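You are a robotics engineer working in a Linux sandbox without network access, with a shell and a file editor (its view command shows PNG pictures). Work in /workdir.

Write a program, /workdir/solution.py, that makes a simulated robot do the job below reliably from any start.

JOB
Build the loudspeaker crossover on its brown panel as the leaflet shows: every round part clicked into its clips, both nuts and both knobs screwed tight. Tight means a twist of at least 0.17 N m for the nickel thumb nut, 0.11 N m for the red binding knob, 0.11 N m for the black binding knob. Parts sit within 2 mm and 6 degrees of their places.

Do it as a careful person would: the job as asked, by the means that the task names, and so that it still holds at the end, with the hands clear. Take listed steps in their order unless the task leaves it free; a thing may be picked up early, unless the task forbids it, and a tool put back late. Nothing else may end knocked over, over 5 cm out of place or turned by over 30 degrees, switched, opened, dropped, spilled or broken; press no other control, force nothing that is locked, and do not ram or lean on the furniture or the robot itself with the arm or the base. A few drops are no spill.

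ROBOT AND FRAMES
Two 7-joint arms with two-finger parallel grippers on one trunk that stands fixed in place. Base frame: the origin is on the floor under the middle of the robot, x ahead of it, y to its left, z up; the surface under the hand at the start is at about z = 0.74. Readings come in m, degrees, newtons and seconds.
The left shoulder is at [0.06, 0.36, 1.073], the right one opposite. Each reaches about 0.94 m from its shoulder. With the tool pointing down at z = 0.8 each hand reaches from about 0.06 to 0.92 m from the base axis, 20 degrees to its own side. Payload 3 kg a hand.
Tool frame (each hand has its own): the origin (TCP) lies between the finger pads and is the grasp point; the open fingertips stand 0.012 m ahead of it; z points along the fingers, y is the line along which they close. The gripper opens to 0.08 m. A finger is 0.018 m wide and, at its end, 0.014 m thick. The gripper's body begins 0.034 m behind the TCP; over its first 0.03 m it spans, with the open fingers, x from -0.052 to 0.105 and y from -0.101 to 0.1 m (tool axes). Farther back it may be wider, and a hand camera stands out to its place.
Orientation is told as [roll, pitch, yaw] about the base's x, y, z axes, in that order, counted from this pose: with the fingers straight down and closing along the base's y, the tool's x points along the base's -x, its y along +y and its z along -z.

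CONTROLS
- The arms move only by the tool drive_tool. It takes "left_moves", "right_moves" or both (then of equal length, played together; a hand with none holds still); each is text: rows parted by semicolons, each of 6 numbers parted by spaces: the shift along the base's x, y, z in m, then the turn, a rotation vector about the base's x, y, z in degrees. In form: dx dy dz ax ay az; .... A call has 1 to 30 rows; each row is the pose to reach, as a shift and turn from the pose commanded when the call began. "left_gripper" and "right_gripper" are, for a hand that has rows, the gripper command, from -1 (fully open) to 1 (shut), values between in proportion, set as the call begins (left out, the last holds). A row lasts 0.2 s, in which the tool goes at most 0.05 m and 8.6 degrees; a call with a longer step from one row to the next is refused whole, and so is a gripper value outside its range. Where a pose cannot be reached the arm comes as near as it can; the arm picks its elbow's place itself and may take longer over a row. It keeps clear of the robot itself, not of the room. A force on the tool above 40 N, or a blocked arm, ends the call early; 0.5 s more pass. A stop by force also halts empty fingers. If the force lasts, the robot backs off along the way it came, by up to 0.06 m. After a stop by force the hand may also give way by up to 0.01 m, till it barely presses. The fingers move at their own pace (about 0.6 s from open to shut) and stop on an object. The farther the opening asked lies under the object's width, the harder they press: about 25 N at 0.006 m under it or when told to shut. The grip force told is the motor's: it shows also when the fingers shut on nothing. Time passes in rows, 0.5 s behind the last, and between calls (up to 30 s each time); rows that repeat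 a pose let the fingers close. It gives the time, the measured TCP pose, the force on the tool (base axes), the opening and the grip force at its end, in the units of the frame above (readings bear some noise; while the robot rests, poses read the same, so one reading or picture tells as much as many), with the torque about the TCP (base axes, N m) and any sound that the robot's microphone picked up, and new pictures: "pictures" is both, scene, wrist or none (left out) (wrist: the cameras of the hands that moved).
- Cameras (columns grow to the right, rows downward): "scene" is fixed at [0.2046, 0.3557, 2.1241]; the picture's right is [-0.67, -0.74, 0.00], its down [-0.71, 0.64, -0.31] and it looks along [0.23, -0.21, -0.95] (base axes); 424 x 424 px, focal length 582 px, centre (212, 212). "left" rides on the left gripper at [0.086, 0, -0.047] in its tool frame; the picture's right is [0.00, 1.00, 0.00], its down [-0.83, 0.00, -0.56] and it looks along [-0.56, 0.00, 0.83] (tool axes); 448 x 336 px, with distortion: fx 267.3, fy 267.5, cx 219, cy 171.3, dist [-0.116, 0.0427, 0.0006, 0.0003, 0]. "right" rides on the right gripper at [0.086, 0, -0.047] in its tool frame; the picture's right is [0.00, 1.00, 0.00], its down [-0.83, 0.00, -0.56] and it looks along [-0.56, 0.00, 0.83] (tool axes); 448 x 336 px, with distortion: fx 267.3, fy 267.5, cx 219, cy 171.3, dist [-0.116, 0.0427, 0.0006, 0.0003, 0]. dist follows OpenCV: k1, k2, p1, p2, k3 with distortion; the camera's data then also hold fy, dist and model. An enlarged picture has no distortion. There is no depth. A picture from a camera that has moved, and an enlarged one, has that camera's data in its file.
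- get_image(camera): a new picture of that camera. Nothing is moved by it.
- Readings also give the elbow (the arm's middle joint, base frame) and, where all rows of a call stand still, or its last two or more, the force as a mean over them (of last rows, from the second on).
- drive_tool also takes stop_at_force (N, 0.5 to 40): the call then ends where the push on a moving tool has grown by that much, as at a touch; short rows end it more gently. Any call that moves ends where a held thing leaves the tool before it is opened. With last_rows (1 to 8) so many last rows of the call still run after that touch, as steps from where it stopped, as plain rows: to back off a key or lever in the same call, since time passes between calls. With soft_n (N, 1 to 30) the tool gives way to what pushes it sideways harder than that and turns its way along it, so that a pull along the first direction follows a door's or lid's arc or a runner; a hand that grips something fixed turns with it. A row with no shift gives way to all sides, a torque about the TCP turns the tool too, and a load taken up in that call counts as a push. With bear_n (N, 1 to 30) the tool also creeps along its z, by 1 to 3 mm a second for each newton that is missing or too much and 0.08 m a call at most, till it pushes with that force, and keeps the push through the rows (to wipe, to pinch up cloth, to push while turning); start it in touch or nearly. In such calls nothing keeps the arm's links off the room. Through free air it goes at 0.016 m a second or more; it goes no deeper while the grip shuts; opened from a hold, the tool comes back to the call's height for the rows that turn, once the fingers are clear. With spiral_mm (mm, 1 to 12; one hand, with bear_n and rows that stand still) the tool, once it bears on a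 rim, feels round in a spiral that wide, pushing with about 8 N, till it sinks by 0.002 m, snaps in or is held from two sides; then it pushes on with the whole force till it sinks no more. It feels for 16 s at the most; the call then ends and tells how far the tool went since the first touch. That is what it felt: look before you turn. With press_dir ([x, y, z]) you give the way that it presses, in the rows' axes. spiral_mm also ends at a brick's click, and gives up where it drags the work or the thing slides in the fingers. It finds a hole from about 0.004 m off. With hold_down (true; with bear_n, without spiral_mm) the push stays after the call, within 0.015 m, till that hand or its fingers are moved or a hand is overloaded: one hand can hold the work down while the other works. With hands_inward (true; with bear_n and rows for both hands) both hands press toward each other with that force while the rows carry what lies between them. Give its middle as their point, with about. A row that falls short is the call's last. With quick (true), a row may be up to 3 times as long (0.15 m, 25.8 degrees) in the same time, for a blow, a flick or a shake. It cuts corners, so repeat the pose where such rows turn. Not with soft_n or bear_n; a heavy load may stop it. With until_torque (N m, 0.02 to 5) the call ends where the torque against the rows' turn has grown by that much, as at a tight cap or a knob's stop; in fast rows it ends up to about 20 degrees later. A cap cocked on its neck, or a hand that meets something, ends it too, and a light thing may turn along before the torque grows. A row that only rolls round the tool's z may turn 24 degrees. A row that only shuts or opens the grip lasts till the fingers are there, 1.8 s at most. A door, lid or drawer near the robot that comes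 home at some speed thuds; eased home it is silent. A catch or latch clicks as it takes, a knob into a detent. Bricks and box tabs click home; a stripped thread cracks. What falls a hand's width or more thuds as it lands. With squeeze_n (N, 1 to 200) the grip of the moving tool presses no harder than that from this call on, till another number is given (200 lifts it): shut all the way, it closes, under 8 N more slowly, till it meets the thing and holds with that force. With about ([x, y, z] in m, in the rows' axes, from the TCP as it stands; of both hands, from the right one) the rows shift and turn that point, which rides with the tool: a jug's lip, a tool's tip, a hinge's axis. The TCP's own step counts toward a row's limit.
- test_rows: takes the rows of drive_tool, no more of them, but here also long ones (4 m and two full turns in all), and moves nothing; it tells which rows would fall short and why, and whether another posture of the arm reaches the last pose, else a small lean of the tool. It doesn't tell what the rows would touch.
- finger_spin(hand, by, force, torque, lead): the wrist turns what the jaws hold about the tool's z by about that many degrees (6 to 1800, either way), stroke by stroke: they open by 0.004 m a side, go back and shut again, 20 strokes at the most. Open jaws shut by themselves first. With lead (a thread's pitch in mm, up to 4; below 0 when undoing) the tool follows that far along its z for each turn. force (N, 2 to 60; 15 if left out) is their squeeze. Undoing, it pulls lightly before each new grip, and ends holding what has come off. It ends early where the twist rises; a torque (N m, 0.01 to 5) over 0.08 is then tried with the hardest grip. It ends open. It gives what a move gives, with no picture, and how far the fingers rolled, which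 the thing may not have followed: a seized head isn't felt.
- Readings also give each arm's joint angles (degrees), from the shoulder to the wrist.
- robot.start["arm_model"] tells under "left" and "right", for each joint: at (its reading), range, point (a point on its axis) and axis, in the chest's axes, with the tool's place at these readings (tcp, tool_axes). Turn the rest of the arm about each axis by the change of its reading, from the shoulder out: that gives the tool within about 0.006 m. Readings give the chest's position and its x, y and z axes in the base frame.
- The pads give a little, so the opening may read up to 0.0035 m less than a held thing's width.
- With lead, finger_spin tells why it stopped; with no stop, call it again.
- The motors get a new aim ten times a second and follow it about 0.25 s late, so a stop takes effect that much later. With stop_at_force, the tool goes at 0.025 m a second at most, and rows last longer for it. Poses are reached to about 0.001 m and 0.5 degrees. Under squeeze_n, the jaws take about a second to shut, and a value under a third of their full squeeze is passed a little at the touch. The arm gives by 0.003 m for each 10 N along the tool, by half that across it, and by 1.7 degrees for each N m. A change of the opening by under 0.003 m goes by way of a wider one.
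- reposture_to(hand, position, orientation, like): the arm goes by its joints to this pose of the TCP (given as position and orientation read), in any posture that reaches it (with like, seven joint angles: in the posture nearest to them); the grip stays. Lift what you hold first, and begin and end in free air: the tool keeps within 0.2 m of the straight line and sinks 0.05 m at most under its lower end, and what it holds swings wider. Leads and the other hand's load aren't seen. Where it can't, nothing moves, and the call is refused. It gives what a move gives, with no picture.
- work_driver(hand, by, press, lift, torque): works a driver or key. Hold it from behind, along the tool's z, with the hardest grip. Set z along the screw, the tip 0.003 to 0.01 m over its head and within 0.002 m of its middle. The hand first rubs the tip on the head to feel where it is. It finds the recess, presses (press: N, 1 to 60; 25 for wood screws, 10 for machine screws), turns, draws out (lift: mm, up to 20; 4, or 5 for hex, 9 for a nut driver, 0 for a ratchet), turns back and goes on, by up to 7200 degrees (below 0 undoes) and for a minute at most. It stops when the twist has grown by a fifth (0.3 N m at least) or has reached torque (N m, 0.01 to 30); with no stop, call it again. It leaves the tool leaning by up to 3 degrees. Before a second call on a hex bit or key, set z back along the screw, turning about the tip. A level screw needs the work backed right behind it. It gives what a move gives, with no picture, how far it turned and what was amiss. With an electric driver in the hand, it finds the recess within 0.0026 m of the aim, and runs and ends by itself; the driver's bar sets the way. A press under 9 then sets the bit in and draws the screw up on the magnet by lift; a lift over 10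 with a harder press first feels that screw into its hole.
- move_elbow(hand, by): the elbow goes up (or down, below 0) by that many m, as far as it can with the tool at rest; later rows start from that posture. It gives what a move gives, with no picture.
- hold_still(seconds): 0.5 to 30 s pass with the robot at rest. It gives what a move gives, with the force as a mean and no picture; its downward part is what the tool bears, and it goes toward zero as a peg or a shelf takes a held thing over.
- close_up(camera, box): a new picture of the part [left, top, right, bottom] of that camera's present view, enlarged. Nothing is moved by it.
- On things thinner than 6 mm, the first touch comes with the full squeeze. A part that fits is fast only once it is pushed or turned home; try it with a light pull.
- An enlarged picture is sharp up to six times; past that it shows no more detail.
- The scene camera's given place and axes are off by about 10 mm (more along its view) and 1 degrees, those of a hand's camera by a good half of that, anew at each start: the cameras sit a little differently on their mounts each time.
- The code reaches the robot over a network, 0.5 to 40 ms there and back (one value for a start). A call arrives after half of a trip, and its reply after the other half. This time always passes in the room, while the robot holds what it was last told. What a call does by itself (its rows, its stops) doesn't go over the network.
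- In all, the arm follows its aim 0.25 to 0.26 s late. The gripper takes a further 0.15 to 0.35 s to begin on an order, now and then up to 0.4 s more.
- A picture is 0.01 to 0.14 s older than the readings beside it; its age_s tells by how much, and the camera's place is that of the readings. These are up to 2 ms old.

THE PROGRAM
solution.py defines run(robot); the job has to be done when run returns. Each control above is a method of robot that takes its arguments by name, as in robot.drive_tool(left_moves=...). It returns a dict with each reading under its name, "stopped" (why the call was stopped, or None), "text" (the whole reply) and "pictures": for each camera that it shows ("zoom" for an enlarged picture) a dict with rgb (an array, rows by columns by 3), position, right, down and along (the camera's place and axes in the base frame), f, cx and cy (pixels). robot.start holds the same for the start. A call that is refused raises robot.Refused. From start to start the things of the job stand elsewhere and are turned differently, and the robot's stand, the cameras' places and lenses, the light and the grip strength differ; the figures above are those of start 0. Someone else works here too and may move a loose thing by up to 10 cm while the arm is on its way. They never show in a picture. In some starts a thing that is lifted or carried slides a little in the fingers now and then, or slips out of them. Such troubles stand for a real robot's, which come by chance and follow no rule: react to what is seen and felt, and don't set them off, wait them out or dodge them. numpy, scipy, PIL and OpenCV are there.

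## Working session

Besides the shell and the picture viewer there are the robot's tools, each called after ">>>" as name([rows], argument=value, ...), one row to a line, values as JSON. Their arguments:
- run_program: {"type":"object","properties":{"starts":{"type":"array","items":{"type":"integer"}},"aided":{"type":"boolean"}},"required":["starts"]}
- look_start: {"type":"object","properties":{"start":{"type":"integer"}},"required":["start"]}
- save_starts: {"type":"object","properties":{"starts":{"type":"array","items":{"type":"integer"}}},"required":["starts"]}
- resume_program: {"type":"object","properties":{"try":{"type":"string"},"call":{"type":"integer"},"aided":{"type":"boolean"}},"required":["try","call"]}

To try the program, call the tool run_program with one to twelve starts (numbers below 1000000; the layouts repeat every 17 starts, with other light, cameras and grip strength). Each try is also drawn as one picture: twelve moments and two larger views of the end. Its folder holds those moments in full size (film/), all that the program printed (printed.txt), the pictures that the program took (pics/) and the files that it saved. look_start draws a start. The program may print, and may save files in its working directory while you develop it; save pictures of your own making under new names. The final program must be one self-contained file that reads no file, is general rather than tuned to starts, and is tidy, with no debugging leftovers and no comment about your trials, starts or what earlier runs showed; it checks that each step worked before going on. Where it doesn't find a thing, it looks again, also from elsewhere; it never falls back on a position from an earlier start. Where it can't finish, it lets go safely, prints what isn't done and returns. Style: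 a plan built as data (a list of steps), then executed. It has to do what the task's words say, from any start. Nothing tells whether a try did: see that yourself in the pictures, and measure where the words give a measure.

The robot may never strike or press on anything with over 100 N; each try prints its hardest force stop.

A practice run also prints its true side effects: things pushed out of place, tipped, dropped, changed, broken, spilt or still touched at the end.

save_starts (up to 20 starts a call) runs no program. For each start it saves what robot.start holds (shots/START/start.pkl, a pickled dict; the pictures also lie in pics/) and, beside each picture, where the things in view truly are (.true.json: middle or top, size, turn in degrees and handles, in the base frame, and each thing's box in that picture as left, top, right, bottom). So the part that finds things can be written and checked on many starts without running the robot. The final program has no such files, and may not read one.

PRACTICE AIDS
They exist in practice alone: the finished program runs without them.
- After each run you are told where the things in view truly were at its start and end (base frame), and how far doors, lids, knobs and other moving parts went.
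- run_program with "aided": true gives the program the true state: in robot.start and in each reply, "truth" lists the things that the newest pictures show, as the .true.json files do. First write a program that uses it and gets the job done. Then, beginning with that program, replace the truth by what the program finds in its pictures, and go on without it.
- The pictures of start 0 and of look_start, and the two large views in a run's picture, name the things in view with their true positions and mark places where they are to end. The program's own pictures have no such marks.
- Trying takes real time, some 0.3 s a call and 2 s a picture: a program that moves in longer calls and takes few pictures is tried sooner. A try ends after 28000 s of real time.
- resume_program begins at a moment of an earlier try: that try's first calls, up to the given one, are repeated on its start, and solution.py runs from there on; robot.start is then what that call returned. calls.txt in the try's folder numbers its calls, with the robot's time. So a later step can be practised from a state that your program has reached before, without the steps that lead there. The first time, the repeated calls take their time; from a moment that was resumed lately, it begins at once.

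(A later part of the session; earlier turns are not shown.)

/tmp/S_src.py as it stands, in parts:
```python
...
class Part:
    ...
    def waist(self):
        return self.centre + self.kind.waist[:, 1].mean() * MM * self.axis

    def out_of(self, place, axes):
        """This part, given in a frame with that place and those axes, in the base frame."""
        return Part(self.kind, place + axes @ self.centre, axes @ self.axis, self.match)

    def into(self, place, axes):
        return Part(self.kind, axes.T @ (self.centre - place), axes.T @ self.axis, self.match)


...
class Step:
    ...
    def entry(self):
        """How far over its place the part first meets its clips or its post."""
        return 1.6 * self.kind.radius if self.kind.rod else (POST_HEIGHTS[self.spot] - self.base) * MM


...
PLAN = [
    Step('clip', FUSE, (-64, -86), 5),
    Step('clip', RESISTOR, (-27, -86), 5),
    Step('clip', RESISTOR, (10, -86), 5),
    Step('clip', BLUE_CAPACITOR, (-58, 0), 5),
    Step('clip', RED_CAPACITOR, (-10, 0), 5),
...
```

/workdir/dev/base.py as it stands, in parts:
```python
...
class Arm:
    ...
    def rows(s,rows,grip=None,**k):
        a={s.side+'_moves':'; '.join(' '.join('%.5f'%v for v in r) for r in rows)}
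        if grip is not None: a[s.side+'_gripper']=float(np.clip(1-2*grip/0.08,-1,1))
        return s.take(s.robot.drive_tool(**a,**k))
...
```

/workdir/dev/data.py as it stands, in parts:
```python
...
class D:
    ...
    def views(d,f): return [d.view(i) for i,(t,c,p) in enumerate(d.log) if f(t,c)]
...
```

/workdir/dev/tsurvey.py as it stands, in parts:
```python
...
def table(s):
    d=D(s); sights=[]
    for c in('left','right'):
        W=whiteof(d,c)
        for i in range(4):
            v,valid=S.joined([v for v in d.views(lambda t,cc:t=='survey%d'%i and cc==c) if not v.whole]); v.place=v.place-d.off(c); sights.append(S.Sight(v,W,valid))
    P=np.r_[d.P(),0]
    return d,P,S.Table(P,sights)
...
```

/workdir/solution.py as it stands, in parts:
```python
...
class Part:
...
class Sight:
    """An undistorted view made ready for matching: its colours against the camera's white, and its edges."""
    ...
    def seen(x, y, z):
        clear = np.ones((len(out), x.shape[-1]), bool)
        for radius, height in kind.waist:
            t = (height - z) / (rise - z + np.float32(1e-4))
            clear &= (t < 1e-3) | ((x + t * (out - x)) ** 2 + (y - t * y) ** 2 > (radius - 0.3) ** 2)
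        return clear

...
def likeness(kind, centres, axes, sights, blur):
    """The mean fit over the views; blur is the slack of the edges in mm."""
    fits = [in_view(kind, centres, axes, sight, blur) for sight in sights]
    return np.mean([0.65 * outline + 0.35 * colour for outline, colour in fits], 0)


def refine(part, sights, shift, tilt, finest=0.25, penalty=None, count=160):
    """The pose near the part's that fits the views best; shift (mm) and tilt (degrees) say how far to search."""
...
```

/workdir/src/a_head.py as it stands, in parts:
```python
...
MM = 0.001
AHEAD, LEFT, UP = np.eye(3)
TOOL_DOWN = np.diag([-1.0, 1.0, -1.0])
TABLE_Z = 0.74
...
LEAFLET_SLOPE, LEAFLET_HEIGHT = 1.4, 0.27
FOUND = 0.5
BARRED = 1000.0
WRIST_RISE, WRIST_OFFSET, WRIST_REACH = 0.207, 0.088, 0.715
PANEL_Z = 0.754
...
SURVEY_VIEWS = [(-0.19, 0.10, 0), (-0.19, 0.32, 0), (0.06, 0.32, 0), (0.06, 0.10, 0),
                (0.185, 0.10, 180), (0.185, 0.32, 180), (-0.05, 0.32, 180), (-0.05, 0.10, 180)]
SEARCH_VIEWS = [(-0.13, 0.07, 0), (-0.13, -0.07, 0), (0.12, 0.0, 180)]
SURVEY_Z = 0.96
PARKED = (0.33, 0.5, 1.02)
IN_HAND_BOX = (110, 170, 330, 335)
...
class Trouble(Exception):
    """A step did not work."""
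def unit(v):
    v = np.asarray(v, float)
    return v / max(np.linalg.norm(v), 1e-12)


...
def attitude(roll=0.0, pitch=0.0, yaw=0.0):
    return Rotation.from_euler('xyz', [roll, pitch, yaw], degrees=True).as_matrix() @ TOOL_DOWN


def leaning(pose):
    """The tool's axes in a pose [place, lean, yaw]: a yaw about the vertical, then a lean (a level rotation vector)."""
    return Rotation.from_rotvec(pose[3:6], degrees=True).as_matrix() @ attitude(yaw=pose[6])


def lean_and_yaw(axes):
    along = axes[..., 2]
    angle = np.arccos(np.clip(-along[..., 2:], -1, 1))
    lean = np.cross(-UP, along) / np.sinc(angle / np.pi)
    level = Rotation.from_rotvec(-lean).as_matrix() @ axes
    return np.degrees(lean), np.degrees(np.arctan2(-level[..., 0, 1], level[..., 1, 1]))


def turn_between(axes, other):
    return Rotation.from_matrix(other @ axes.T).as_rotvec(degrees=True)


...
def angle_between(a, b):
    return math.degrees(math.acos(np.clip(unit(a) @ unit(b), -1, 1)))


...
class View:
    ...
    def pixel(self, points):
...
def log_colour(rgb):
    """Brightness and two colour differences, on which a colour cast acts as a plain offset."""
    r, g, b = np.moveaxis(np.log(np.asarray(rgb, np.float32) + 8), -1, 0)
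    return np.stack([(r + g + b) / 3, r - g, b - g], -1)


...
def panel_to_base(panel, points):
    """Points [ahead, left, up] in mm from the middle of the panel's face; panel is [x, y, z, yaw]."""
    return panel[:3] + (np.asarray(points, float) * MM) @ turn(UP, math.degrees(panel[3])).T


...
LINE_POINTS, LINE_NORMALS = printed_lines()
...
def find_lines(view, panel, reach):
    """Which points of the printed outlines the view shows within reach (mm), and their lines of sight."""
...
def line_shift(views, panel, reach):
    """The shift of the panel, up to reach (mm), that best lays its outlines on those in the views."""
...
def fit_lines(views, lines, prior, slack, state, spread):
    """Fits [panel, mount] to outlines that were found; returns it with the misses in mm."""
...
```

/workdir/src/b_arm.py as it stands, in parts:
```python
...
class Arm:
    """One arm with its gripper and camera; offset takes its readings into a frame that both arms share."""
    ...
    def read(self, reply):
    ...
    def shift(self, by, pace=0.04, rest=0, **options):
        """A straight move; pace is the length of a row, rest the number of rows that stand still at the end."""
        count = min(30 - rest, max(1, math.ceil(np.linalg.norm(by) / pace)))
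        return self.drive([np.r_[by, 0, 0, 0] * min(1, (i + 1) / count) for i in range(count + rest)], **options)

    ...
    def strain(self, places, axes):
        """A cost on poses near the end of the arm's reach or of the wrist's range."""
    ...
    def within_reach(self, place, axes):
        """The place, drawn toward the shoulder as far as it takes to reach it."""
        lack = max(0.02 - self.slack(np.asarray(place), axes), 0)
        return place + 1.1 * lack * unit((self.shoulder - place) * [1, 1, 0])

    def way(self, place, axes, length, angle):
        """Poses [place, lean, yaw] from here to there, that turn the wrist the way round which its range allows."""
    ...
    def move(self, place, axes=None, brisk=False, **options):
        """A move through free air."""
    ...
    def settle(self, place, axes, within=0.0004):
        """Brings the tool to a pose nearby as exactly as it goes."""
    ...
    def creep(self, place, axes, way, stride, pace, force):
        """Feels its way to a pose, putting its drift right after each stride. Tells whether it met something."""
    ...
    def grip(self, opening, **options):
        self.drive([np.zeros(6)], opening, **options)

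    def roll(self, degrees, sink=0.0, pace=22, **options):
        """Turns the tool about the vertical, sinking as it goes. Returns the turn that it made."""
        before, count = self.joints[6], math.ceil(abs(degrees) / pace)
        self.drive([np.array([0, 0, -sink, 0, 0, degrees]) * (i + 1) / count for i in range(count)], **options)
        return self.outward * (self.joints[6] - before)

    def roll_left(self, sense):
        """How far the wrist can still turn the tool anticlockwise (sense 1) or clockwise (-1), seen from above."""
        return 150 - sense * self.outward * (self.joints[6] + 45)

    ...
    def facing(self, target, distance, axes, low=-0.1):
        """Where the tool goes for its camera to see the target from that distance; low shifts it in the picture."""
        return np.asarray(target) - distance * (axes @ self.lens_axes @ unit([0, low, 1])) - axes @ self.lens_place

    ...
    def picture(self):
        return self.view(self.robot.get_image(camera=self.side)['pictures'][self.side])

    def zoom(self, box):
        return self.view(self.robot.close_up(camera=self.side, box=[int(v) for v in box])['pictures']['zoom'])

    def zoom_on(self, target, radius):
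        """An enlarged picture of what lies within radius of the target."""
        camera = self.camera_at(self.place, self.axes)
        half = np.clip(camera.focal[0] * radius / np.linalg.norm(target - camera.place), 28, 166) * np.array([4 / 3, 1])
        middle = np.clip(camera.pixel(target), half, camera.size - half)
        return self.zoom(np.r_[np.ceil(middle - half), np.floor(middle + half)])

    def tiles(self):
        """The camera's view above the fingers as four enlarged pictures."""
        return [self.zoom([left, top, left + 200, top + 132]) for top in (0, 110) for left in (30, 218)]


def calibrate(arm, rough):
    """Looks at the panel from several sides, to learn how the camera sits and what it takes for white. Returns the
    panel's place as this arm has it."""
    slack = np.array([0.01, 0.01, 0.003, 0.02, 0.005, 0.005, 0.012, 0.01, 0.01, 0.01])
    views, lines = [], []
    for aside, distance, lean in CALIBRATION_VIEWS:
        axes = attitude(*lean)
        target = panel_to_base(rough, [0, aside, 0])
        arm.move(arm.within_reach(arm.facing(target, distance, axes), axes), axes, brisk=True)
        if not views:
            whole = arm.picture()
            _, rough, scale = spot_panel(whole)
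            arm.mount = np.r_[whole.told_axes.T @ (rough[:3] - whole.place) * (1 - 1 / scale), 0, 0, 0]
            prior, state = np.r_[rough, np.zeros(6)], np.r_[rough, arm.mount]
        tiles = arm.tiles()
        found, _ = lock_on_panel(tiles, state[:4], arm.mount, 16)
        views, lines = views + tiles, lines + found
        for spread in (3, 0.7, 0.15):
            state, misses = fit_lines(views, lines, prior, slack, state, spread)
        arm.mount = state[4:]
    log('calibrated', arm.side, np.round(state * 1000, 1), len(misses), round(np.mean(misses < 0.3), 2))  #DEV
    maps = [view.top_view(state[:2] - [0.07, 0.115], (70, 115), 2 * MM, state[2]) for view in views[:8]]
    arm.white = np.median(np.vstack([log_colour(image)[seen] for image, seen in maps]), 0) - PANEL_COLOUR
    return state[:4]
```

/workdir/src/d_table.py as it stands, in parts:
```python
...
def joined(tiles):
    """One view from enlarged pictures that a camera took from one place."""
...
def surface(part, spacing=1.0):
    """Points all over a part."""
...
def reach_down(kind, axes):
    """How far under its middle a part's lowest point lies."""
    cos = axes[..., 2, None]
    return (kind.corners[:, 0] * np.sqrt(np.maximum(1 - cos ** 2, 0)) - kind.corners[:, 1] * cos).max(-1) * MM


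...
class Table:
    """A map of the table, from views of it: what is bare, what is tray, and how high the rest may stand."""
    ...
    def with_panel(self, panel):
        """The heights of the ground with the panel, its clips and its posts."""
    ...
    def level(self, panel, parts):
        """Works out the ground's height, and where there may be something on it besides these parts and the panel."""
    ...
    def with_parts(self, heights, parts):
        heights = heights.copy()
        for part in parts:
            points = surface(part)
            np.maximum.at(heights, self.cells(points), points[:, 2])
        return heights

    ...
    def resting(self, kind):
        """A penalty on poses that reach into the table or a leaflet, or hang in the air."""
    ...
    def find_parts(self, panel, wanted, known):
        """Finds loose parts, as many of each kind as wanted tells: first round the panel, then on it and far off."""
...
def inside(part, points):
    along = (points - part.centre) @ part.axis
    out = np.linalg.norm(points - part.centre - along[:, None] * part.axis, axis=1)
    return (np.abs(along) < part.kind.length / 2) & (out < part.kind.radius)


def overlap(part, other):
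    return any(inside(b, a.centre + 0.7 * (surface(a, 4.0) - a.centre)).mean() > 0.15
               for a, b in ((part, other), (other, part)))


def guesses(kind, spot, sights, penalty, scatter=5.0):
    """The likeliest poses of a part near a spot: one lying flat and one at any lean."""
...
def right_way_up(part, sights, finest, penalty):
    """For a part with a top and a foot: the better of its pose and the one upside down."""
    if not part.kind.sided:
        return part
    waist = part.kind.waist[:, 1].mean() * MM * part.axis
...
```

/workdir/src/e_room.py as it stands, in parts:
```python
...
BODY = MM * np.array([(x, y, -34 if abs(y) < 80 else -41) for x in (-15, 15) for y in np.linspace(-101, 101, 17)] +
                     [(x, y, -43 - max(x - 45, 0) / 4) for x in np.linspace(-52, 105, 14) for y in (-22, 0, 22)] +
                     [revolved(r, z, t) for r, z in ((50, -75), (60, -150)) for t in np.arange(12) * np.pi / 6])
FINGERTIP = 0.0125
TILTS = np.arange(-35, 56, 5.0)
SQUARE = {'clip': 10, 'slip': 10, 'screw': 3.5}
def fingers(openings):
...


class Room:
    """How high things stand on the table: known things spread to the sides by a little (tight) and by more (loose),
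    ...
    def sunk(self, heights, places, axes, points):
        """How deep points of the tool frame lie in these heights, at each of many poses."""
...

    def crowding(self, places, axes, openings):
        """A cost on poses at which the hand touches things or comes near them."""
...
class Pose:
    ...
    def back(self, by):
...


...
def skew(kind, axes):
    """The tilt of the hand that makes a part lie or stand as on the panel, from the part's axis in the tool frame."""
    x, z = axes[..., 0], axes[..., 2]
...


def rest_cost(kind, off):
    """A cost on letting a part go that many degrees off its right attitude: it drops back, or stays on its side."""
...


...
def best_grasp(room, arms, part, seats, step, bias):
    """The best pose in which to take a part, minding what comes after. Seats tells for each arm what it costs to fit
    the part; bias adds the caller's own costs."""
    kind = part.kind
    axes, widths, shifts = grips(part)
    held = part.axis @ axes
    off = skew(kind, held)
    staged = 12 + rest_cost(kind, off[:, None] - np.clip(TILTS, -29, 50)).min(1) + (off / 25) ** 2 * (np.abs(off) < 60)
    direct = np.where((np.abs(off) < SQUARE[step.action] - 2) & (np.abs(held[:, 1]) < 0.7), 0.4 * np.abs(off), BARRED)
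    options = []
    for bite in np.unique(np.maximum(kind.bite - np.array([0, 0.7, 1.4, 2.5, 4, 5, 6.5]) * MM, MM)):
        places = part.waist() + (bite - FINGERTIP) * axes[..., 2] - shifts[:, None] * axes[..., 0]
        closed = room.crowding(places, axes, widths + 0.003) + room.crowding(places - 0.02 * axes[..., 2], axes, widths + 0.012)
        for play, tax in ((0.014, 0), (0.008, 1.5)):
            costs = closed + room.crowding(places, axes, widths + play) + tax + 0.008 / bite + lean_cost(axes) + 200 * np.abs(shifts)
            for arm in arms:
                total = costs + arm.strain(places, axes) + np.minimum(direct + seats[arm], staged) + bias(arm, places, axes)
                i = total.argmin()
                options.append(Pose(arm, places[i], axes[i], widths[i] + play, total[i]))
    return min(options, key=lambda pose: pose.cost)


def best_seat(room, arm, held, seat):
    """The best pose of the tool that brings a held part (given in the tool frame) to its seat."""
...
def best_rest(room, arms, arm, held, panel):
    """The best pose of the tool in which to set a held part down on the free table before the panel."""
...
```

```bash
cd /workdir && python3 - <<'E'
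def sub(f,a,b):
    s=open(f).read(); assert s.count(a)==1,(f,a,s.count(a)); open(f,'w').write(s.replace(a,b))
f='src/e_room.py'
sub(f,"    staged = 12 + rest_cost(kind, off[:, None] - np.clip(TILTS, -29, 50)).min(1) + (off / 25) ** 2 * (np.abs(off) < 60)\n","    staged = 12 + (rest_cost(kind, off[:, None] - TILTS[1:-1]) + np.abs(TILTS[1:-1]) / 20).min(1)\n")
E
cat > src/f_bench.py <<'E'


# ---------------------------------------------------------------- the work

class Bench:
    """What the robot knows of the work, and the ways in which it looks at it and handles it."""

    def __init__(self, robot):
        self.arms = [Arm(robot, 'left'), Arm(robot, 'right')]
        self.arm = self.arms[0]
        self.panel = self.table = self.held = None
        self.loose, self.phantoms, self.done, self.tried = [], [], [], []

    def fitted(self):
        return [step.seated(self.panel) for step in self.done]

    def room(self, without=None):
        parts = [part for part in self.loose + self.fitted() if part is not without]
        return Room(self.table, self.table.with_parts(self.table.with_panel(self.panel), parts))

    def carried(self):
        return self.held.out_of(self.arm.place, self.arm.axes)

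    # ------------------------------------------------------------ getting about

    def travel(self, place, axes, opening=None):
        """Takes the working hand to a pose: straight if the way is free, else over what is in the way."""
        arm, top = self.arm, -np.inf
        brisk = self.held is None and np.linalg.norm(np.r_[place - arm.place, turn_between(arm.axes, axes) * MM]) > 0.08
        if self.table:
            room, poses = self.room(), arm.way(place, axes, 0.004, 3)
            points = np.vstack([BODY, fingers(arm.width), fingers(opening or arm.width)] +
                               ([surface(self.held, 4.0)] if self.held else []))
            lack = room.sunk(room.highest, poses[:, :3], np.array([leaning(pose) for pose in poses]), points).max(1)
            lack += 0.025 if brisk else 0.008
            top = (poses[:, 2] + lack).max() if lack.max() > 0 else top
        if top > arm.place[2]:
            arm.move(np.r_[arm.place[:2], top])
        arm.move(np.r_[place[:2], max(top, place[2])], axes, brisk, opening=opening)
        if top > place[2]:
            arm.move(place, axes)

    def park(self):
        self.travel(PARKED * np.array([1, self.arm.outward, 1]), TOOL_DOWN)

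    def use(self, arm):
        if arm is not self.arm:
            self.park()
            self.arm = arm

    # ------------------------------------------------------------ finding things

    def spot_panel(self):
        """The panel's rough place, from high above."""
        for ahead, outward in ((0.42, 0.08), (0.5, 0.2), (0.4, -0.05), (0.35, 0.3)):
            self.travel(np.array([ahead, outward * self.arm.outward, 1.05]), TOOL_DOWN)
            match, panel, _ = spot_panel(self.arm.picture())
            log('spot', round(match, 2), panel)  #DEV
            if match > 0.5:
                return panel
        raise Trouble('the panel is not to be seen')

    def get_bearings(self):
        """Finds the panel, and ties the readings and the cameras of both arms to it."""
        self.arm = self.arms[1]
        self.use(self.arms[0])
        self.panel, sights = self.spot_panel(), []
        for arm in self.arms:
            self.use(arm)
            own = calibrate(arm, self.panel)
            if arm is self.arms[0]:
                self.panel = np.r_[own[:2], PANEL_Z, own[3]]
            arm.offset = self.panel[:3] - own[:3]
            arm.read(arm.reply)
            log('offset', arm.offset * 1000, arm.white)  #DEV
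            sights += self.overlook(self.panel, SURVEY_VIEWS)
        self.map_table(sights)

    def overlook(self, middle, stations):
        """Wide views from stations round a place."""
        arm, sights = self.arm, []
        for ahead, outward, yaw in stations:
            axes = attitude(yaw=yaw)
            place = [min(middle[0] + ahead, self.panel[0] + 0.185), middle[1] + arm.outward * outward, SURVEY_Z]
            self.travel(arm.within_reach(np.array(place), axes), axes)
            sights.append(arm.sight())
        return sights

    def map_table(self, sights):
        self.table = Table(self.panel, sights)
        wanted = Counter(step.kind for step in PLAN if step not in self.done)
        self.loose = self.table.find_parts(self.panel, wanted, self.fitted() + self.phantoms)
        self.table.level(self.panel, self.loose + self.fitted())
        log('found', len(self.loose), 'of', sum(wanted.values()), [(p.kind.name[:9], round(p.match, 2)) for p in self.loose if p.match < 0.62])  #DEV
        keep('map', self, sights)  #DEV

    def survey(self):
        """Looks over the whole table anew."""
        sights, middle = [], self.panel[:2] + np.random.default_rng(len(self.phantoms)).uniform(-0.02, 0.02, 2)
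        for arm in sorted(self.arms, key=lambda arm: arm is not self.arm):
            self.use(arm)
            sights += self.overlook(middle, SURVEY_VIEWS)
        self.map_table(sights)

    def search_near(self, kind, place):
        """Looks for one part round the place where it last was."""
        self.table.take(self.overlook(place, SEARCH_VIEWS))
        finds = self.table.find_parts(self.panel, {kind: 1}, self.loose + self.fitted() + self.phantoms)
        log('search', kind.name, place, finds and (finds[0].centre, finds[0].axis, finds[0].match))  #DEV
        self.loose += [part for part in finds if np.linalg.norm(part.centre - place) < 0.25]

    def track_panel(self, tiles):
        """Takes the panel's place anew from its print; tells whether enough of it was seen."""
        covers = self.fitted() + ([self.carried()] if self.held else [])
        panel, count = follow_panel(tiles, self.panel, self.arm.mount, covers)
        log('track', count, ((panel - self.panel) * 1000).round(1), true_panel(panel))  #DEV
        if count >= 25:
            self.panel = panel
        return count >= 25

    def find_panel(self):
        """Finds the panel again after it has been moved."""
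        self.panel = np.r_[self.spot_panel()[:2], self.panel[2:]]
        self.travel(self.arm.facing(self.panel[:3], 0.23, TOOL_DOWN), TOOL_DOWN)
        if not self.track_panel(self.arm.tiles()):
            raise Trouble('the print on the panel is not to be seen')

    def look_at(self, part, pose):
        """The part as two close views show it; the hand ends just short of a pose in which it would hold it."""
        arm, sights = self.arm, []
        size = math.hypot(part.kind.radius, part.kind.length / 2)
        room, near = self.room(part), pose.back(0.03 + max(part.kind.length / 2 * abs(part.axis[2]), part.kind.radius))
        sides = near - 0.025 * pose.axes[:, 2] + np.outer([-0.045, 0.045], pose.axes[:, 1])
        axes = np.array([pose.axes] * 2)
        costs = room.crowding(sides, axes, np.full(2, pose.opening)) + arm.strain(sides, axes)
        aside = sides[(costs + np.linalg.norm(sides - arm.place, axis=1)).argmin()]
        aside[2] += max(room.sunk(room.highest, aside[None], axes[:1], BODY).max() + 0.01, 0)
        for place in (arm.within_reach(aside, pose.axes), near):
            self.travel(place, pose.axes, pose.opening)
            sights.append(Sight(arm.zoom_on(part.centre, size + 0.02), arm.white))
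        found = refine(part, sights, 1.5, 4)
        if found.match < SURE:
            penalty = self.table.resting(part.kind)
            tries = [part] + guesses(part.kind, part.centre[:2], sights, penalty, 8.0)
            tries = [refine(refine(guess, sights, 4, 15, 1.0, penalty), sights, 1.5, 5) for guess in tries]
            found = max(tries + [found], key=lambda part: part.match)
        found = right_way_up(found, sights, 0.25, None)
        found.match = min(likeness(found.kind, found.centre[None], found.axis[None], [sight], 0.5)[0] for sight in sights)
        log('look', part.kind.name, round(found.match, 2), 'moved', ((found.centre - part.centre) * 1000).round(1), found.axis.round(2), true_error(found))  #DEV
        keep('look', found, sights)  #DEV
        return found

    def check_hold(self):
        """Sees how the part lies between the fingers now."""
        arm, kind = self.arm, self.held.kind
        width = kind.length if abs(self.held.axis[1]) > 0.7 else 2 * kind.radius
        if not -0.004 < arm.width - width < 0.002:
            raise Trouble('the fingers do not hold the %s (%.1f mm open)' % (kind.name, arm.width / MM))
        sights, expected = [Sight(arm.zoom(IN_HAND_BOX), arm.white)], self.carried()

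        def penalty(centres, _):
            return 0.004 * np.minimum(np.linalg.norm(centres - expected.centre, axis=1) / MM, 3) ** 2

        found = refine(expected, sights, (1.5, 0.4, 1.5), (1, 5, 1), 0.15, penalty, arm.axes)
        if found.match < SURE:
            wide = refine(expected, sights, (6, 0.4, 4), (1, 25, 1), 0.6, penalty, arm.axes, count=400)
            found = max(found, refine(wide, sights, (1.5, 0.4, 1.5), (1, 5, 1), 0.15, penalty, arm.axes), key=lambda part: part.match)
        held = found.into(arm.place, arm.axes)
        log('hold', round(found.match, 2), (held.centre * 1000).round(1), 'skew', skew(kind, held.axis).round(1), 'was', (self.held.centre * 1000).round(1), 'w', arm.width, true_error(found))  #DEV
        keep('hold', found, sights)  #DEV
        if found.match > LEAST:
            self.held = held

    # ------------------------------------------------------------ handling things

    def plan_grasp(self, part, step, near=None):
        room, seat = self.room(part), step.seated(self.panel)
        usual = Part(part.kind, np.array([0, 0, 0.006]), AHEAD if part.kind.rod else -UP)
        seats = {arm: best_seat(room, arm, usual, seat).cost for arm in self.arms}

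        def bias(arm, places, axes):
            costs = 0.7 * (arm is not self.arm) + 0.1 * np.linalg.norm(axes - arm.axes, axis=(1, 2))
            for pose in self.tried:
                alike = np.abs(axes[..., 1] @ pose.axes[:, 1]) ** 12 * (axes[..., 2] @ pose.axes[:, 2]) ** 12
                costs = costs + 10 * alike * np.exp(-(np.linalg.norm(places - pose.place, axis=1) / 0.007) ** 2)
            if near:
                costs = costs + 3 * np.minimum(np.linalg.norm(axes - near.axes, axis=(1, 2)) + (arm is not near.arm), 1)
            return costs

        return best_grasp(room, self.arms, part, seats, step, bias)

    def choose(self, step):
        """The loose part for a step, and a way to take it; looks for it if none is known."""
        for _ in range(2):
            if not any(part.kind is step.kind for part in self.loose):
                self.survey()
        options = [(part, self.plan_grasp(part, step)) for part in self.loose if part.kind is step.kind]
        if not options:
            raise Trouble('the %s is nowhere to be seen' % step.kind.name)
        seat = step.seated(self.panel).centre
        return min(options, key=lambda o: o[1].cost + 20 * np.linalg.norm(o[0].centre - seat))

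    def take(self, step):
        """Shuts the fingers on the part for a step."""
        part, grasp = self.choose(step)
        for _ in range(3):
            log('grasp', grasp.arm.side, 'cost', round(grasp.cost, 1), grasp.place, np.round(lean_and_yaw(grasp.axes)[0]), np.round(lean_and_yaw(grasp.axes)[1]), 'held', (part.into(grasp.place, grasp.axes).centre * 1000).round(1))  #DEV
            if grasp.cost >= BARRED:
                raise Trouble('the %s is out of reach' % step.kind.name)
            self.use(grasp.arm)
            found = self.look_at(part, grasp)
            self.loose.remove(part)
            if found.match < LEAST or any(overlap(found, other) for other in self.fitted()):
                self.phantoms.append(part)
                self.search_near(step.kind, part.centre)
                raise Trouble('the %s is not where it was seen' % step.kind.name)
            part, before = at_rest(found), grasp
            self.loose.append(part)
            grasp = self.plan_grasp(part, step, before)
            if grasp.arm is before.arm and np.linalg.norm(turn_between(grasp.axes, before.axes)) < 25:
                break
        self.use(grasp.arm)
        arm, along = self.arm, grasp.axes[:, 2]
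        clear = ((grasp.place - surface(part, 3.0)) @ along).max() + FINGERTIP + 0.004
        self.tried.append(grasp)
        self.travel(grasp.back(clear + 0.012), grasp.axes, grasp.opening)
        arm.settle(grasp.back(clear), grasp.axes, 0.0008)
        met = arm.creep(grasp.place, grasp.axes, along, 0.009, 0.002, 5)
        held = part.into(arm.place, arm.axes)
        log('down', met, (arm.axes.T @ (arm.place - grasp.place) * 1000).round(1), arm.force)  #DEV
        if met and held.waist()[2] > FINGERTIP - 0.0005:
            raise Trouble('the fingers met something beside the %s' % step.kind.name)
        if met:
            arm.shift(-0.0007 * along)
        arm.grip(0, squeeze_n=SQUEEZE)
        self.loose.remove(part)
        self.held = squared(part.into(arm.place, arm.axes))

    def lift(self):
        arm = self.arm
        arm.shift(0.012 * unit(UP - arm.axes[:, 2]), pace=0.004)
        self.check_hold()

    def let_go(self):
        """Opens the fingers a little and draws them back; the part is loose again."""
        arm, part = self.arm, self.carried()
        arm.grip(max(arm.width, 2 * part.kind.radius) + 0.007)
        self.held = None
        self.loose.append(part)
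        arm.shift(-0.035 * arm.axes[:, 2], pace=0.012)
        return part

    def set_down(self):
        """Puts the held part on the free table, as nearly in its right attitude as the hand can."""
        arm = self.arm
        rest = best_rest(self.room(), self.arms, arm, self.held, self.panel)
        log('rest', round(rest.cost, 1), rest.place, np.round(lean_and_yaw(rest.axes)[0]), np.round(lean_and_yaw(rest.axes)[1]))  #DEV
        self.travel(rest.place + 0.014 * UP, rest.axes)
        self.check_hold()
        part = self.carried()
        drop = part.centre[2] - reach_down(part.kind, part.axis) - TABLE_Z
        arm.creep(arm.place - (drop + 0.002) * UP, rest.axes, -UP, 0.008, 0.0012, 2.5)
        part = self.let_go()
        self.loose[-1] = at_rest(part, 45)
        self.tried = []

    def fits(self, step):
        """The pose that brings the held part to its seat, or None if it is held too badly for that."""
        held, pose = self.held, best_seat(self.room(), self.arm, self.held, step.seated(self.panel))
        good = abs(skew(held.kind, held.axis)) < SQUARE[step.action] and abs(held.axis[1]) < 0.7
        return pose if good and pose.cost < 25 and abs(held.centre[0]) < (0.007 if held.kind.rod else 0.003) else None

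    def line_up(self, step):
        """Brings the held part just over its clips or its post. Returns the pose at its seat, or None."""
        arm = self.arm
        for over in (0.03, 0.003):
            pose = self.fits(step)
            if not pose:
                return None
            place = pose.place + (step.entry() + over) * UP
            if over > 0.01:
                self.travel(place, pose.axes)
                if not self.track_panel(arm.tiles()):
                    self.find_panel()
                    self.travel(place, pose.axes)
            else:
                arm.move(place + 0.002 * UP, pose.axes)
            self.check_hold()
        pose = self.fits(step)
        if pose:
            arm.settle(pose.place + (step.entry() + 0.003) * UP, pose.axes)
        return pose

    def clip(self, step, pose):
        arm = self.arm
        arm.creep(pose.place + step.entry() * UP, pose.axes, -UP, 0.004, 0.0015, 3)
        met = arm.creep(pose.place - 0.001 * UP, pose.axes, -UP, 0.03, 0.001, 14)
        log('clip', met, ((arm.place - pose.place) * 1000).round(1), arm.force)  #DEV

    def slip(self, step, pose):
        arm = self.arm
        met = arm.creep(pose.place - 0.0005 * UP, pose.axes, -UP, 0.003, 0.001, 3)
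        log('slip', met, ((arm.place - pose.place) * 1000).round(1), arm.force)  #DEV
        if arm.place[2] - pose.place[2] > step.entry() - 0.002:
            raise Trouble('the %s missed its post' % step.kind.name)

    def screw(self, step, pose):
        arm = self.arm
        self.slip(step, pose)
        log('caught', true_part(self.carried()))  #DEV
        seat, opening = step.seated(self.panel), 2 * step.kind.radius + 0.008
        bottom = seat.centre[2] + step.kind.waist[:, 1].mean() * MM + FINGERTIP - step.kind.bite
        place = np.r_[seat.centre[:2], arm.place[2]]

        def new_grip():
            arm.grip(opening)
            arm.roll(arm.roll_left(1))
            arm.settle(place, attitude(yaw=lean_and_yaw(arm.axes)[1]))
            arm.grip(0, squeeze_n=SQUEEZE)

        for _ in range(14):
            stroke = arm.roll_left(-1)
            turned = arm.roll(-stroke, PITCH * stroke / 360, until_torque=0.1)
            seated = arm.reply['stopped']
            place[2] = max(place[2] + PITCH * turned / 360, bottom)
            log('stroke', round(turned), bool(seated), ((arm.place - [*place[:2], bottom]) * 1000).round(1), arm.force, arm.width, true_part(seat))  #DEV
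            new_grip()
            if seated:
                turned = arm.roll(-45, pace=3, until_torque=2.4 * step.twist)
                log('tighten', round(turned), bool(arm.reply['stopped']), true_part(seat))  #DEV
                new_grip()
                turned = arm.roll(-15, pace=1.5, until_torque=1.3 * step.twist)
                log('test', round(turned), bool(arm.reply['stopped']), true_part(seat))  #DEV
                if arm.reply['stopped']:
                    return
        raise Trouble('the %s does not come tight' % step.kind.name)

    def inspect(self, step, pose):
        """Looks whether the part that was just let go sits in its place."""
        part = self.loose[-1]
        found = self.look_at(step.seated(self.panel), pose)
        if not self.track_panel(self.arm.tiles()):
            self.find_panel()
        seat = step.seated(self.panel)
        off, slant = np.linalg.norm(found.centre - seat.centre), angle_between(found.axis, seat.axis)
        log('inspect', ((found.centre - seat.centre) * 1000).round(1), round(slant, 1))  #DEV
        self.loose.remove(part)
        if found.match > LEAST and off < 0.002 and (slant if found.kind.sided else min(slant, 180 - slant)) < 6:
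            return
        self.loose.append(found if found.match > LEAST else part)
        raise Trouble('the %s does not sit in its place' % step.kind.name)

    def recover(self):
        """After a mishap: gets the hand empty and clear."""
        arm = self.arm
        arm.shift(-0.03 * arm.axes[:, 2], pace=0.01)
        if self.held and arm.width > 0.004:
            try:
                return self.set_down()
            except Trouble:
                pass
        if self.held:
            part = self.let_go()
            self.loose.remove(part)
            self.search_near(part.kind, part.centre * [1, 1, 0] + TABLE_Z * UP)

    def carry_out(self, step):
        """Does one step of the plan and checks it; tries again where it goes wrong."""
        self.tried, trouble = [], None
        for _ in range(ATTEMPTS):
            try:
                self.phantoms = self.phantoms[-4:]
                self.take(step)
                self.lift()
                pose = self.line_up(step)
                if not pose:
                    self.set_down()
                    continue
                getattr(self, step.action)(step, pose)
                pose = replace(pose, axes=self.arm.axes)
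                self.let_go()
                self.inspect(step, pose)
                self.done.append(step)
                return
            except Trouble as error:
                trouble = error
                print('%s; trying again' % error)
                log('TROUBLE', error)  #DEV
                self.recover()
        raise trouble or Trouble('the %s cannot be taken the right way' % step.kind.name)


def at_rest(part, within=6):
    """The part set lying or standing, if it nearly is."""
    for axis in (UP, -UP, unit(part.axis * [1, 1, 0])):
        if angle_between(part.axis, axis) < within:
            sinks = reach_down(part.kind, part.axis) - reach_down(part.kind, axis) if within > 10 else 0
            return replace(part, centre=part.centre - sinks * UP, axis=axis)
    return part


def squared(held):
    """A part, in the tool frame, as the pads set it when they shut."""
    axis = LEFT * np.sign(held.axis[1]) if abs(held.axis[1]) > 0.7 else unit(held.axis * [1, 0, 1])
    return replace(held, centre=held.centre * [1, 0, 1], axis=axis)


def run(robot):
    robot = Spy(robot)  #DEV
    bench = Bench(robot)
    try:
        bench.get_bearings()
        for step in PLAN:
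            log('STEP', step.kind.name, step.spot)  #DEV
            bench.carry_out(step)
    except Trouble as error:
        print('Stopped: %s.' % error)
    bench.park()
    left = [step.kind.name for step in PLAN if step not in bench.done]
    print('Not done: %s.' % ', '.join(left) if left else 'The crossover is built.')
    report(bench)  #DEV
E
python3 - <<'E'
def sub(f,a,b):
    s=open(f).read(); assert s.count(a)==1,(f,a,s.count(a)); open(f,'w').write(s.replace(a,b))
sub('/workdir/src/a_head.py',"FOUND = 0.5\n","FOUND, LEAST, SURE = 0.5, 0.5, 0.68\nSQUEEZE, PITCH, ATTEMPTS = 30, 0.001, 8\n")
sub('/workdir/src/b_arm.py','''

def calibrate(''','''
    def sight(self):
        view, valid = joined(self.tiles())
        return Sight(view, self.white, valid)


def calibrate(''')
open('/workdir/src/d_table.py','a').write('''

def follow_panel(views, panel, mount, covers):
    """The panel's place as views from one point show its print, and the number of points of the print that agree.
    Covers are the parts that may hide some of it."""
    points = panel_to_base(panel, LINE_POINTS)
    rays = views[0].place - points
    ways = (points[:, None] + (rays / rays[:, 2:])[:, None] * np.arange(0.5, 90, 2)[:, None] * MM).reshape(-1, 3)
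    hidden = np.zeros(len(points), bool)
    for part in covers:
        hidden |= inside(part, ways).reshape(len(points), -1).any(1)
    prior = np.r_[panel + line_shift(views, panel, 6), mount]
    slack = np.r_[0.01, 0.01, 0.0004, 0.02, 1e-7 * np.ones(6)]
    state = prior
    for width in (2, 1):
        lines = [find_lines(view, state[:4], width) for view in views]
        lines = [(which[~hidden[which]], sight[~hidden[which]]) for which, sight in lines]
        state, misses = fit_lines(views, lines, prior, slack, state, 0.15 * width)
    return np.r_[state[:2], panel[2], state[3]], int((misses < 0.3).sum())
''')
E
cat > dev/spy.py <<'E'

import pickle, time, traceback
np.set_printoptions(suppress=True, linewidth=250, precision=4)
LOG = open('log.txt', 'w'); CALLS = open('moves.txt', 'w'); KEPT = []
class G: t = 0; n = 0; truth = {}; off = None; panel = None; robot = None; fresh = []; real = time.time()
def log(*a): print('%d/%.0f' % (G.n, G.t), *a, file=LOG, flush=True)
class Spy:
    def __init__(s, robot): s.r = robot; s.start = robot.start; s.Refused = robot.Refused; G.robot = s; s.note(robot.start)
    def note(s, r):
        G.t = r.get('time_s', G.t)
        if r.get('truth'):
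            G.fresh = r['truth']
            for t in r['truth']:
                if 'panel' in t['name']: G.panel = (np.array(t['centre']), t['yaw'], G.t)
    def __getattr__(s, n):
        def f(**k):
            G.n += 1
            try: r = getattr(s.r, n)(**k)
            except s.Refused as e: log('REFUSED', n, k, e); raise
            s.note(r)
            if n == 'drive_tool':
                side = 'left' if 'left_moves' in k else 'right'; rows = k[side + '_moves'].split(';')
                heard = [l for l in r['text'].split('\n') if l.startswith('heard') or 'short' in l]
                print(G.n, G.t, side[0], len(rows), np.array(rows[-1].split(), float), {a: b for a, b in k.items() if 'moves' not in a}, '->', r[side + '_position'], r[side + '_orientation'], r[side + '_wrist_force'], r[side + '_torque'][2], r[side + '_grip_width'], r[side + '_finger_force'], r[side + '_joint angles'], r['stopped'], heard, file=CALLS, flush=True)
                if heard: log('  ', heard)
                if r['stopped'] and 'grew by the amount' not in r['stopped']: log('   stop:', r['stopped'][:150])
            return r
        return f
def true_panel(panel):
    if G.panel is None or G.t - G.panel[2] > 3: return ''
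    if G.off is None: G.off = np.r_[panel[:2] - G.panel[0][:2], 0]
    return 'TRUE err %s yaw %.1f/%.0f' % (((panel[:2] - G.off[:2] - G.panel[0][:2]) * 1000).round(1), np.degrees(panel[3]), G.panel[1])
def nearest(part):
    c = [t for t in G.fresh if t['name'] == part.kind.name]
    return min(c, key=lambda t: np.linalg.norm(t['centre'] - part.centre)) if c else None
def true_error(part):
    t = nearest(part)
    return '' if t is None else 'TRUE err %s tilt %s' % (((part.centre - (0 if G.off is None else G.off) - t['centre']) * 1000).round(1), t['tilt'])
def true_part(part):
    if not G.truth_on: return ''
    side = min(('left', 'right'), key=lambda s: np.linalg.norm(G.bench.arms[s == 'right'].place - part.centre))
    G.robot.close_up(camera=side, box=[190, 240, 250, 285]); t = nearest(part)
    return '' if t is None else 'TRUE %s yaw %s tilt %s' % (t['centre'], t['yaw'], t['tilt'])
def draw(view, part):
    rgb = view.rgb.copy(); k = part.kind; a = part.axis; eye = view.place - part.centre; e1 = unit(eye - (eye @ a) * a + 1e-9); F = np.c_[e1, np.cross(a, e1), a]; e = eye @ F / .001
    r = k.rims; vis = np.maximum(((e - r[:, :3]) * r[:, 6:9]).sum(1), ((e - r[:, :3]) * r[:, 9:12]).sum(1)) > 0
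    f = k.flanks; c = np.minimum(f[:, 0] / e[0], 1); P = np.vstack([r[vis, :3], np.c_[f[:, 0] * c, f[:, 0] * f[:, 2] * np.sqrt(1 - c * c), f[:, 1]]])
    for p in view.pixel(part.centre + P @ F.T * .001): cv2.circle(rgb, tuple(np.rint(p * 16).astype(int).tolist()), 20, (255, 0, 255), -1, cv2.LINE_AA, 4)
    return rgb
def packed(sg): 
    d = dict(sg.view.__dict__); d['rgb'] = cv2.imencode('.png', sg.view.rgb)[1]
    return d, np.packbits(sg.valid), np.median((log_colour(cv2.GaussianBlur(sg.view.rgb.astype(np.float32), (0, 0), .9)) - sg.colour)[::20, ::20].reshape(-1, 3), 0)
def keep(tag, what, sights):
    if tag == 'map':
        G.bench = what; G.truth_on = 'truth' in G.robot.start
        rec = dict(P=what.panel, parts=[(p.kind.name, p.centre, p.axis, p.match) for p in what.loose])
    else:
        rec = dict(part=(what.kind.name, what.centre, what.axis, what.match), tool=(G.bench.arm.place, G.bench.arm.axes), truth=nearest(what), off=G.off)
        cv2.imwrite('k%04d_%s.jpg' % (G.n, tag), np.hstack([cv2.resize(draw(s.view, what), (448, 336)) for s in sights])[..., ::-1])
    pickle.dump(dict(rec, tag=tag, n=G.n, views=[packed(s) for s in sights]), open('k%04d_%s.pkl' % (G.n, tag), 'wb'))
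def report(bench):
    log('END done', len(bench.done), 'real %.0f' % (time.time() - G.real), 'panel', bench.panel)
E
cat > dev/build.sh <<'E'
#!/bin/bash
# dev/build.sh [final] : builds solution.py; the dev build keeps the #DEV lines and adds dev/spy.py
cd /workdir
if [ "$1" = final ]; then cat src/[a-y]_*.py | grep -v '#DEV$' > solution.py; else cat src/[a-y]_*.py dev/spy.py "$@" > solution.py; fi
python3 -m py_compile solution.py && wc -l solution.py
E
sed -i "s/^S=src()/S=src(); S.log=lambda *a:None/" dev/data.py
dev/build.sh; python3 -m pyflakes solution.py 2>/dev/null | head
```

```text
1692 solution.py
```

```bash
cd /workdir && cat >> dev/spy.py <<'E'
_run = run
def run(robot):
    try: _run(robot)
    except Exception: log(traceback.format_exc()); raise
E
cat > dev/sub.py <<'E'
_co = Bench.carry_out
Bench.carry_out = lambda b, step: _co(b, step) if PLAN.index(step) in ONLY else None
ONLY = (0, 6, 7, 9)
E
dev/build.sh dev/sub.py
```

```text
1699 solution.py
```

>>> run_program(starts=[3], aided=true)

```text
start 3: the program ran to its end; ended at 322 s after 378 calls; force stops 0; side effects: none; picture: runs/019_start3/film.png
truly, at the start (base frame, m): large air coil middle [0.766, 0.025, 0.753], turned -54.0 degrees; clamp disc middle [0.657, -0.063, 0.762], turned -90.0 degrees; small air coil middle [0.777, 0.113, 0.75], turned -155.0 degrees; clamp disc middle [0.657, -0.151, 0.762], turned -90.0 degrees; red post collar middle [0.422, 0.008, 0.744], turned 136.0 degrees; black post collar middle [0.766, 0.195, 0.744], turned 122.0 degrees; green power resistor middle [0.482, 0.198, 0.747], turned -59.0 degrees; blue film capacitor middle [0.601, 0.516, 0.748], turned -24.0 degrees; white speaker fuse middle [0.488, 0.38, 0.747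], turned 18.0 degrees; yellow film capacitor middle [0.743, 0.502, 0.753], turned -106.0 degrees; red tweeter capacitor middle [0.813, 0.461, 0.75], turned 122.0 degrees; green power resistor middle [0.54, 0.429, 0.759], turned -145.0 degrees; iron-cored coil middle [0.745, 0.317, 0.764], turned -48.0 degrees; nickel thumb nut middle [0.546, -0.087, 0.759], turned 171.0 degrees; nickel thumb nut middle [0.795, -0.126, 0.747], turned 147.0 degrees; red binding knob middle [0.529, -0.218, 0.749], turned -125.0 degrees
truly, at the end (base frame, m): large air coil middle [0.766, 0.025, 0.753], turned -54.0 degrees; clamp disc middle [0.657, -0.063, 0.762], turned -90.0 degrees; small air coil middle [0.777, 0.113, 0.75], turned -155.0 degrees; clamp disc middle [0.657, -0.151, 0.762], turned -90.0 degrees; red post collar middle [0.422, 0.008, 0.744], turned 136.0 degrees; black post collar middle [0.666, 0.033, 0.758], turned 150.0 degrees; green power resistor middle [0.482, 0.198, 0.747], turned -59.0 degrees; blue film capacitor middle [0.601, 0.516, 0.748], turned -24.0 degrees; white speaker fuse middle [0.546, 0.052, 0.766], turned -90.0 degrees; yellow film capacitor middle [0.595, 0.224, 0.772], turned -90.0 degrees; red tweeter capacitor middle [0.813, 0.461, 0.75], turned 122.0 degrees; green power resistor middle [0.54, 0.429, 0.759], turned -145.0 degrees; iron-cored coil middle [0.745, 0.317, 0.764], turned -48.0 degrees; nickel thumb nut middle [0.546, -0.087, 0.759], turned 171.0 degrees; nickel thumb nut middle [0.795, -0.126, 0.747], turned 147.0 degrees; red binding knob middle [0.529, -0.218, 0.749], turned -125.0 degrees
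Not done: green power resistor, green power resistor, blue film capacitor, red tweeter capacitor, iron-cored coil, red post collar, red binding knob, large air coil, small air coil, clamp disc, clamp disc, nickel thumb nut, nickel thumb nut.
```

```bash
cd /workdir; cut -c1-200 runs/019_start3/log.txt
```

```text
3/4 spot 0.83 [0.6065 0.147  0.754  0.0349]
39/19 calibrated left [611.1 139.9 755.    1.5  -3.4  -0.8   2.2  -8.1  -6.2   8.3] 2425 0.91
39/19 offset [ 0.      0.     -0.9981] [ 4.7972 -0.022   0.0205]
118/55 calibrated right [608.4 139.4 754.3  -2.7  -4.2  -1.2 -17.3   4.4  -3.4  -8.9] 2507 0.93
118/55 offset [ 2.6366  0.4439 -0.3254] [ 4.8906  0.0196 -0.012 ]
159/72 found 17 of 17 [('blue film', 0.57)]
159/72 STEP white speaker fuse (-64, -86)
159/72 grasp left cost 3.4 [0.4888 0.38   0.7542] [ 0. -0.  0.] 18.0 held [-0.  0.  7.]
165/109 look white speaker fuse 0.82 moved [ 1.3  0.  -1. ] [-0.95 -0.3  -0.01] TRUE err [ 2.2  0.1 -0.7] tilt 0
169/114 down False [-0.   0.5 -0.2] [-0.3  0.2 -0.4]
172/116 hold 0.83 [ 1.6 -0.1  7. ] skew -0.3 was [ 0.  -0.   8.2] w 0.0125 TRUE err [1.3 0.2 0.9] tilt 0
178/121 track 71 [-0.2  0.   0.   1. ] 
179/121 hold 0.77 [2.8 1.3 7.1] skew -0.4 was [ 1.6 -0.1  7. ] w 0.0125 TRUE err [1.  0.6 1.1] tilt 0
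181/122 hold 0.75 [2.6 1.2 7.2] skew -0.5 was [2.8 1.3 7.1] w 0.0125 TRUE err [1.4 0.7 1. ] tilt 0
186/129    ['heard: snap']
186/129 clip False [ 0.4 -0.1  0.2] [-3.1  3.  10.3]
192/134 look white speaker fuse 0.78 moved [-0.2 -0.4  0.3] [-0.01  1.   -0.  ] TRUE err [1.  0.3 0.3] tilt 0
196/134 track 67 [-0.   0.2  0.  -2.3] 
196/134 inspect [ 0.  -0.8  0.3] 0.4
196/134 STEP green power resistor (-27, -86)
196/134 STEP green power resistor (10, -86)
196/134 STEP blue film capacitor (-58, 0)
196/134 STEP red tweeter capacitor (-10, 0)
196/134 STEP iron-cored coil (-62, 86)
196/134 STEP yellow film capacitor (-15, 86)
196/134 grasp left cost 1.5 [0.7443 0.5021 0.7564] [-0.  0.  0.] -106.0 held [-0. -0.  3.]
201/138 look yellow film capacitor 0.86 moved [ 0.3  0.2 -0.3] [-0.28 -0.96 -0.  ] TRUE err [1.6 0.3 0.1] tilt 0
207/145 down False [ 0.4  0.3 -0.2] [ 0.6 -1.4 -0.1]
210/148 hold 0.75 [-0.1  1.4  3. ] skew -0.4 was [-0.5 -0.   3.1] w 0.0247 TRUE err [0.9 0.6 0.8] tilt 1
216/151 track 126 [ 0.3 -0.4  0.   3.4] 
217/151 hold 0.75 [-0.1  1.   3.8] skew -0.3 was [-0.1  1.4  3. ] w 0.0247 TRUE err [1.6 0.8 0.8] tilt 1
219/152 hold 0.74 [-0.5  1.1  3.1] skew -0.5 was [-0.1  1.   3.8] w 0.0247 TRUE err [ 1.2 -0.1  0.1] tilt 0
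223/161    ['heard: snap']
223/161 clip False [0.7 0.  0.1] [-1.4  3.6 11.7]
229/166 look yellow film capacitor 0.76 moved [ 0.4 -0.   0.3] [ 0.  1. -0.] TRUE err [1.2 0.6 0.3] tilt 1
233/166 track 82 [ 0.2  0.   0.  -1.2] 
233/166 inspect [ 0.1 -0.1  0.3] 0.1
233/166 STEP black post collar (56, -106)
233/166 grasp left cost 11.8 [0.7673 0.1956 0.7544] [-1. -0.  0.] -60.0 held [ 0.  -0.  10.1]
239/171 look black post collar 0.83 moved [-0.3 -0.   0.2] [-0.03  0.01 -1.  ] TRUE err [1.  0.4 0.5] tilt 0
244/176 down False [-0.3  0.1  0.5] [-0.7 -0.8 -0.5]
247/178 hold 0.82 [-0.7  1.  10.3] skew 1.1 was [ 0.4 -0.   9.9] w 0.0189 TRUE err [ 1.3 -0.5 -0.6] tilt 0
252/180 track 136 [-0.3  0.   0.  -1.3] 
253/180 hold 0.76 [-1.8  0.6 10.5] skew 1.2 was [-0.7  1.  10.3] w 0.0189 TRUE err [ 2.7 -0.8 -0.9] tilt 1
255/182 hold 0.72 [-0.9  0.4 10.5] skew 1.0 was [-1.8  0.6 10.5] w 0.0189 TRUE err [ 2.  -0.  -1.1] tilt 1
261/190    stop: stopped in row 4 (left hand): the force on the tool changed by as much as was asked; the commanded pose now lies on the row's line, as far along as th
261/190 slip True [ 0.1  0.1 10. ] [0.7 0.  0.8]
267/195 look black post collar 0.7 moved [-0.1  0.2  0. ] [0.03 0.05 1.  ] TRUE err [ 1.1 -0.   0. ] tilt 0
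271/195 track 106 [-0.4 -0.1  0.   2.9] 
271/195 inspect [-0.   0.1  0. ] 3.1
271/195 STEP red post collar (56, -60)
271/195 STEP black binding knob (56, -106)
271/195 grasp left cost 2.1 [0.4542 0.076  0.7562] [ 0. -1.  0.] -30.0 held [ 0. -0.  7.]
276/198 look black binding knob 0.83 moved [ 0.2 -0.8 -0.5] [0.01 0.   1.  ] TRUE err [ 1.5 -0.7 -0.3] tilt 0
281/204 down False [ 0.4 -0.4  0.1] [ 0.5  1.3 -0.2]
284/206 hold 0.82 [0.2 0.2 6.4] skew -0.9 was [-0.6  0.   7.1] w 0.0173 TRUE err [ 0.5 -0.5  0.6] tilt 0
290/209 track 113 [ 0.5  0.1  0.  -2.1] 
291/209 hold 0.74 [0.6 0.8 6.3] skew -1.0 was [0.2 0.2 6.4] w 0.0173 TRUE err [1.3 0.3 0.5] tilt 1
293/210 hold 0.7 [0.5 0.6 6.1] skew -1.0 was [0.6 0.8 6.3] w 0.0173 TRUE err [0.3 0.6 0.8] tilt 1
297/215    stop: stopped in row 4 (left hand): the force on the tool changed by as much as was asked; the commanded pose now lies on the row's line, as far along as th
297/215 slip True [-0.1  0.4  6.7] [-0.9  1.  -0.1]
298/215 caught TRUE [0.666, 0.034, 0.777] yaw -166.0 tilt 0
300/218 stroke -209 False [-0.2  1.1  5.1] [-6.1  5.1  1.6] 0.0173 TRUE [0.668, 0.034, 0.776] yaw -23.0 tilt 0
306/228 stroke -272 False [0.5 0.6 4.5] [ 1.1 -1.3  0. ] 0.0165 TRUE [0.668, 0.034, 0.776] yaw 52.0 tilt 0
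315/239 stroke -272 False [ 0.1 -0.8  3.8] [-3.4  0.   0.2] 0.017 TRUE [0.667, 0.034, 0.775] yaw 126.0 tilt 0
324/252 stroke -272 False [-0.4 -0.7  2.5] [-1.1  0.1 -0.3] 0.0171 TRUE [0.667, 0.034, 0.774] yaw -161.0 tilt 0
330/261 stroke -273 False [-0.8  0.2  1.2] [-2.9  4.1 -0.5] 0.0165 TRUE [0.667, 0.034, 0.773] yaw -88.0 tilt 0
336/272 stroke -274 False [-0.8 -0.5  1.3] [-3.9  0.7  0.4] 0.0172 TRUE [0.666, 0.033, 0.772] yaw -15.0 tilt 0
345/284 stroke -274 False [0.8 0.9 0.2] [0.5 2.2 0.5] 0.0166 TRUE [0.669, 0.034, 0.772] yaw 57.0 tilt 0
351/294 stroke -219 True [-0.3 -0.9 -0.5] [-0.2  0.  -0.1] 0.0165 TRUE [0.666, 0.033, 0.771] yaw -163.0 tilt 0
360/308 tighten -41 False TRUE [0.666, 0.033, 0.771] yaw 180.0 tilt 0
366/314 test 0 True TRUE [0.666, 0.033, 0.771] yaw 180.0 tilt 0
372/319 look black binding knob 0.77 moved [-0.1 -0.7 -0.2] [0.01 0.   1.  ] TRUE err [ 1.3  0.1 -0.2] tilt 0
376/319 track 106 [-0.  -1.   0.  -2.4] 
376/319 inspect [ 0.2  0.4 -0.2] 0.8
376/319 STEP red binding knob (56, -60)
376/319 STEP large air coil (46, 88)
376/319 STEP small air coil (50, 8)
376/319 STEP clamp disc (46, 88)
376/319 STEP clamp disc (50, 8)
376/319 STEP nickel thumb nut (46, 88)
376/319 STEP nickel thumb nut (50, 8)
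378/322 END done 4 real 509 panel [ 0.6111  0.1387  0.754  -0.0004]
```

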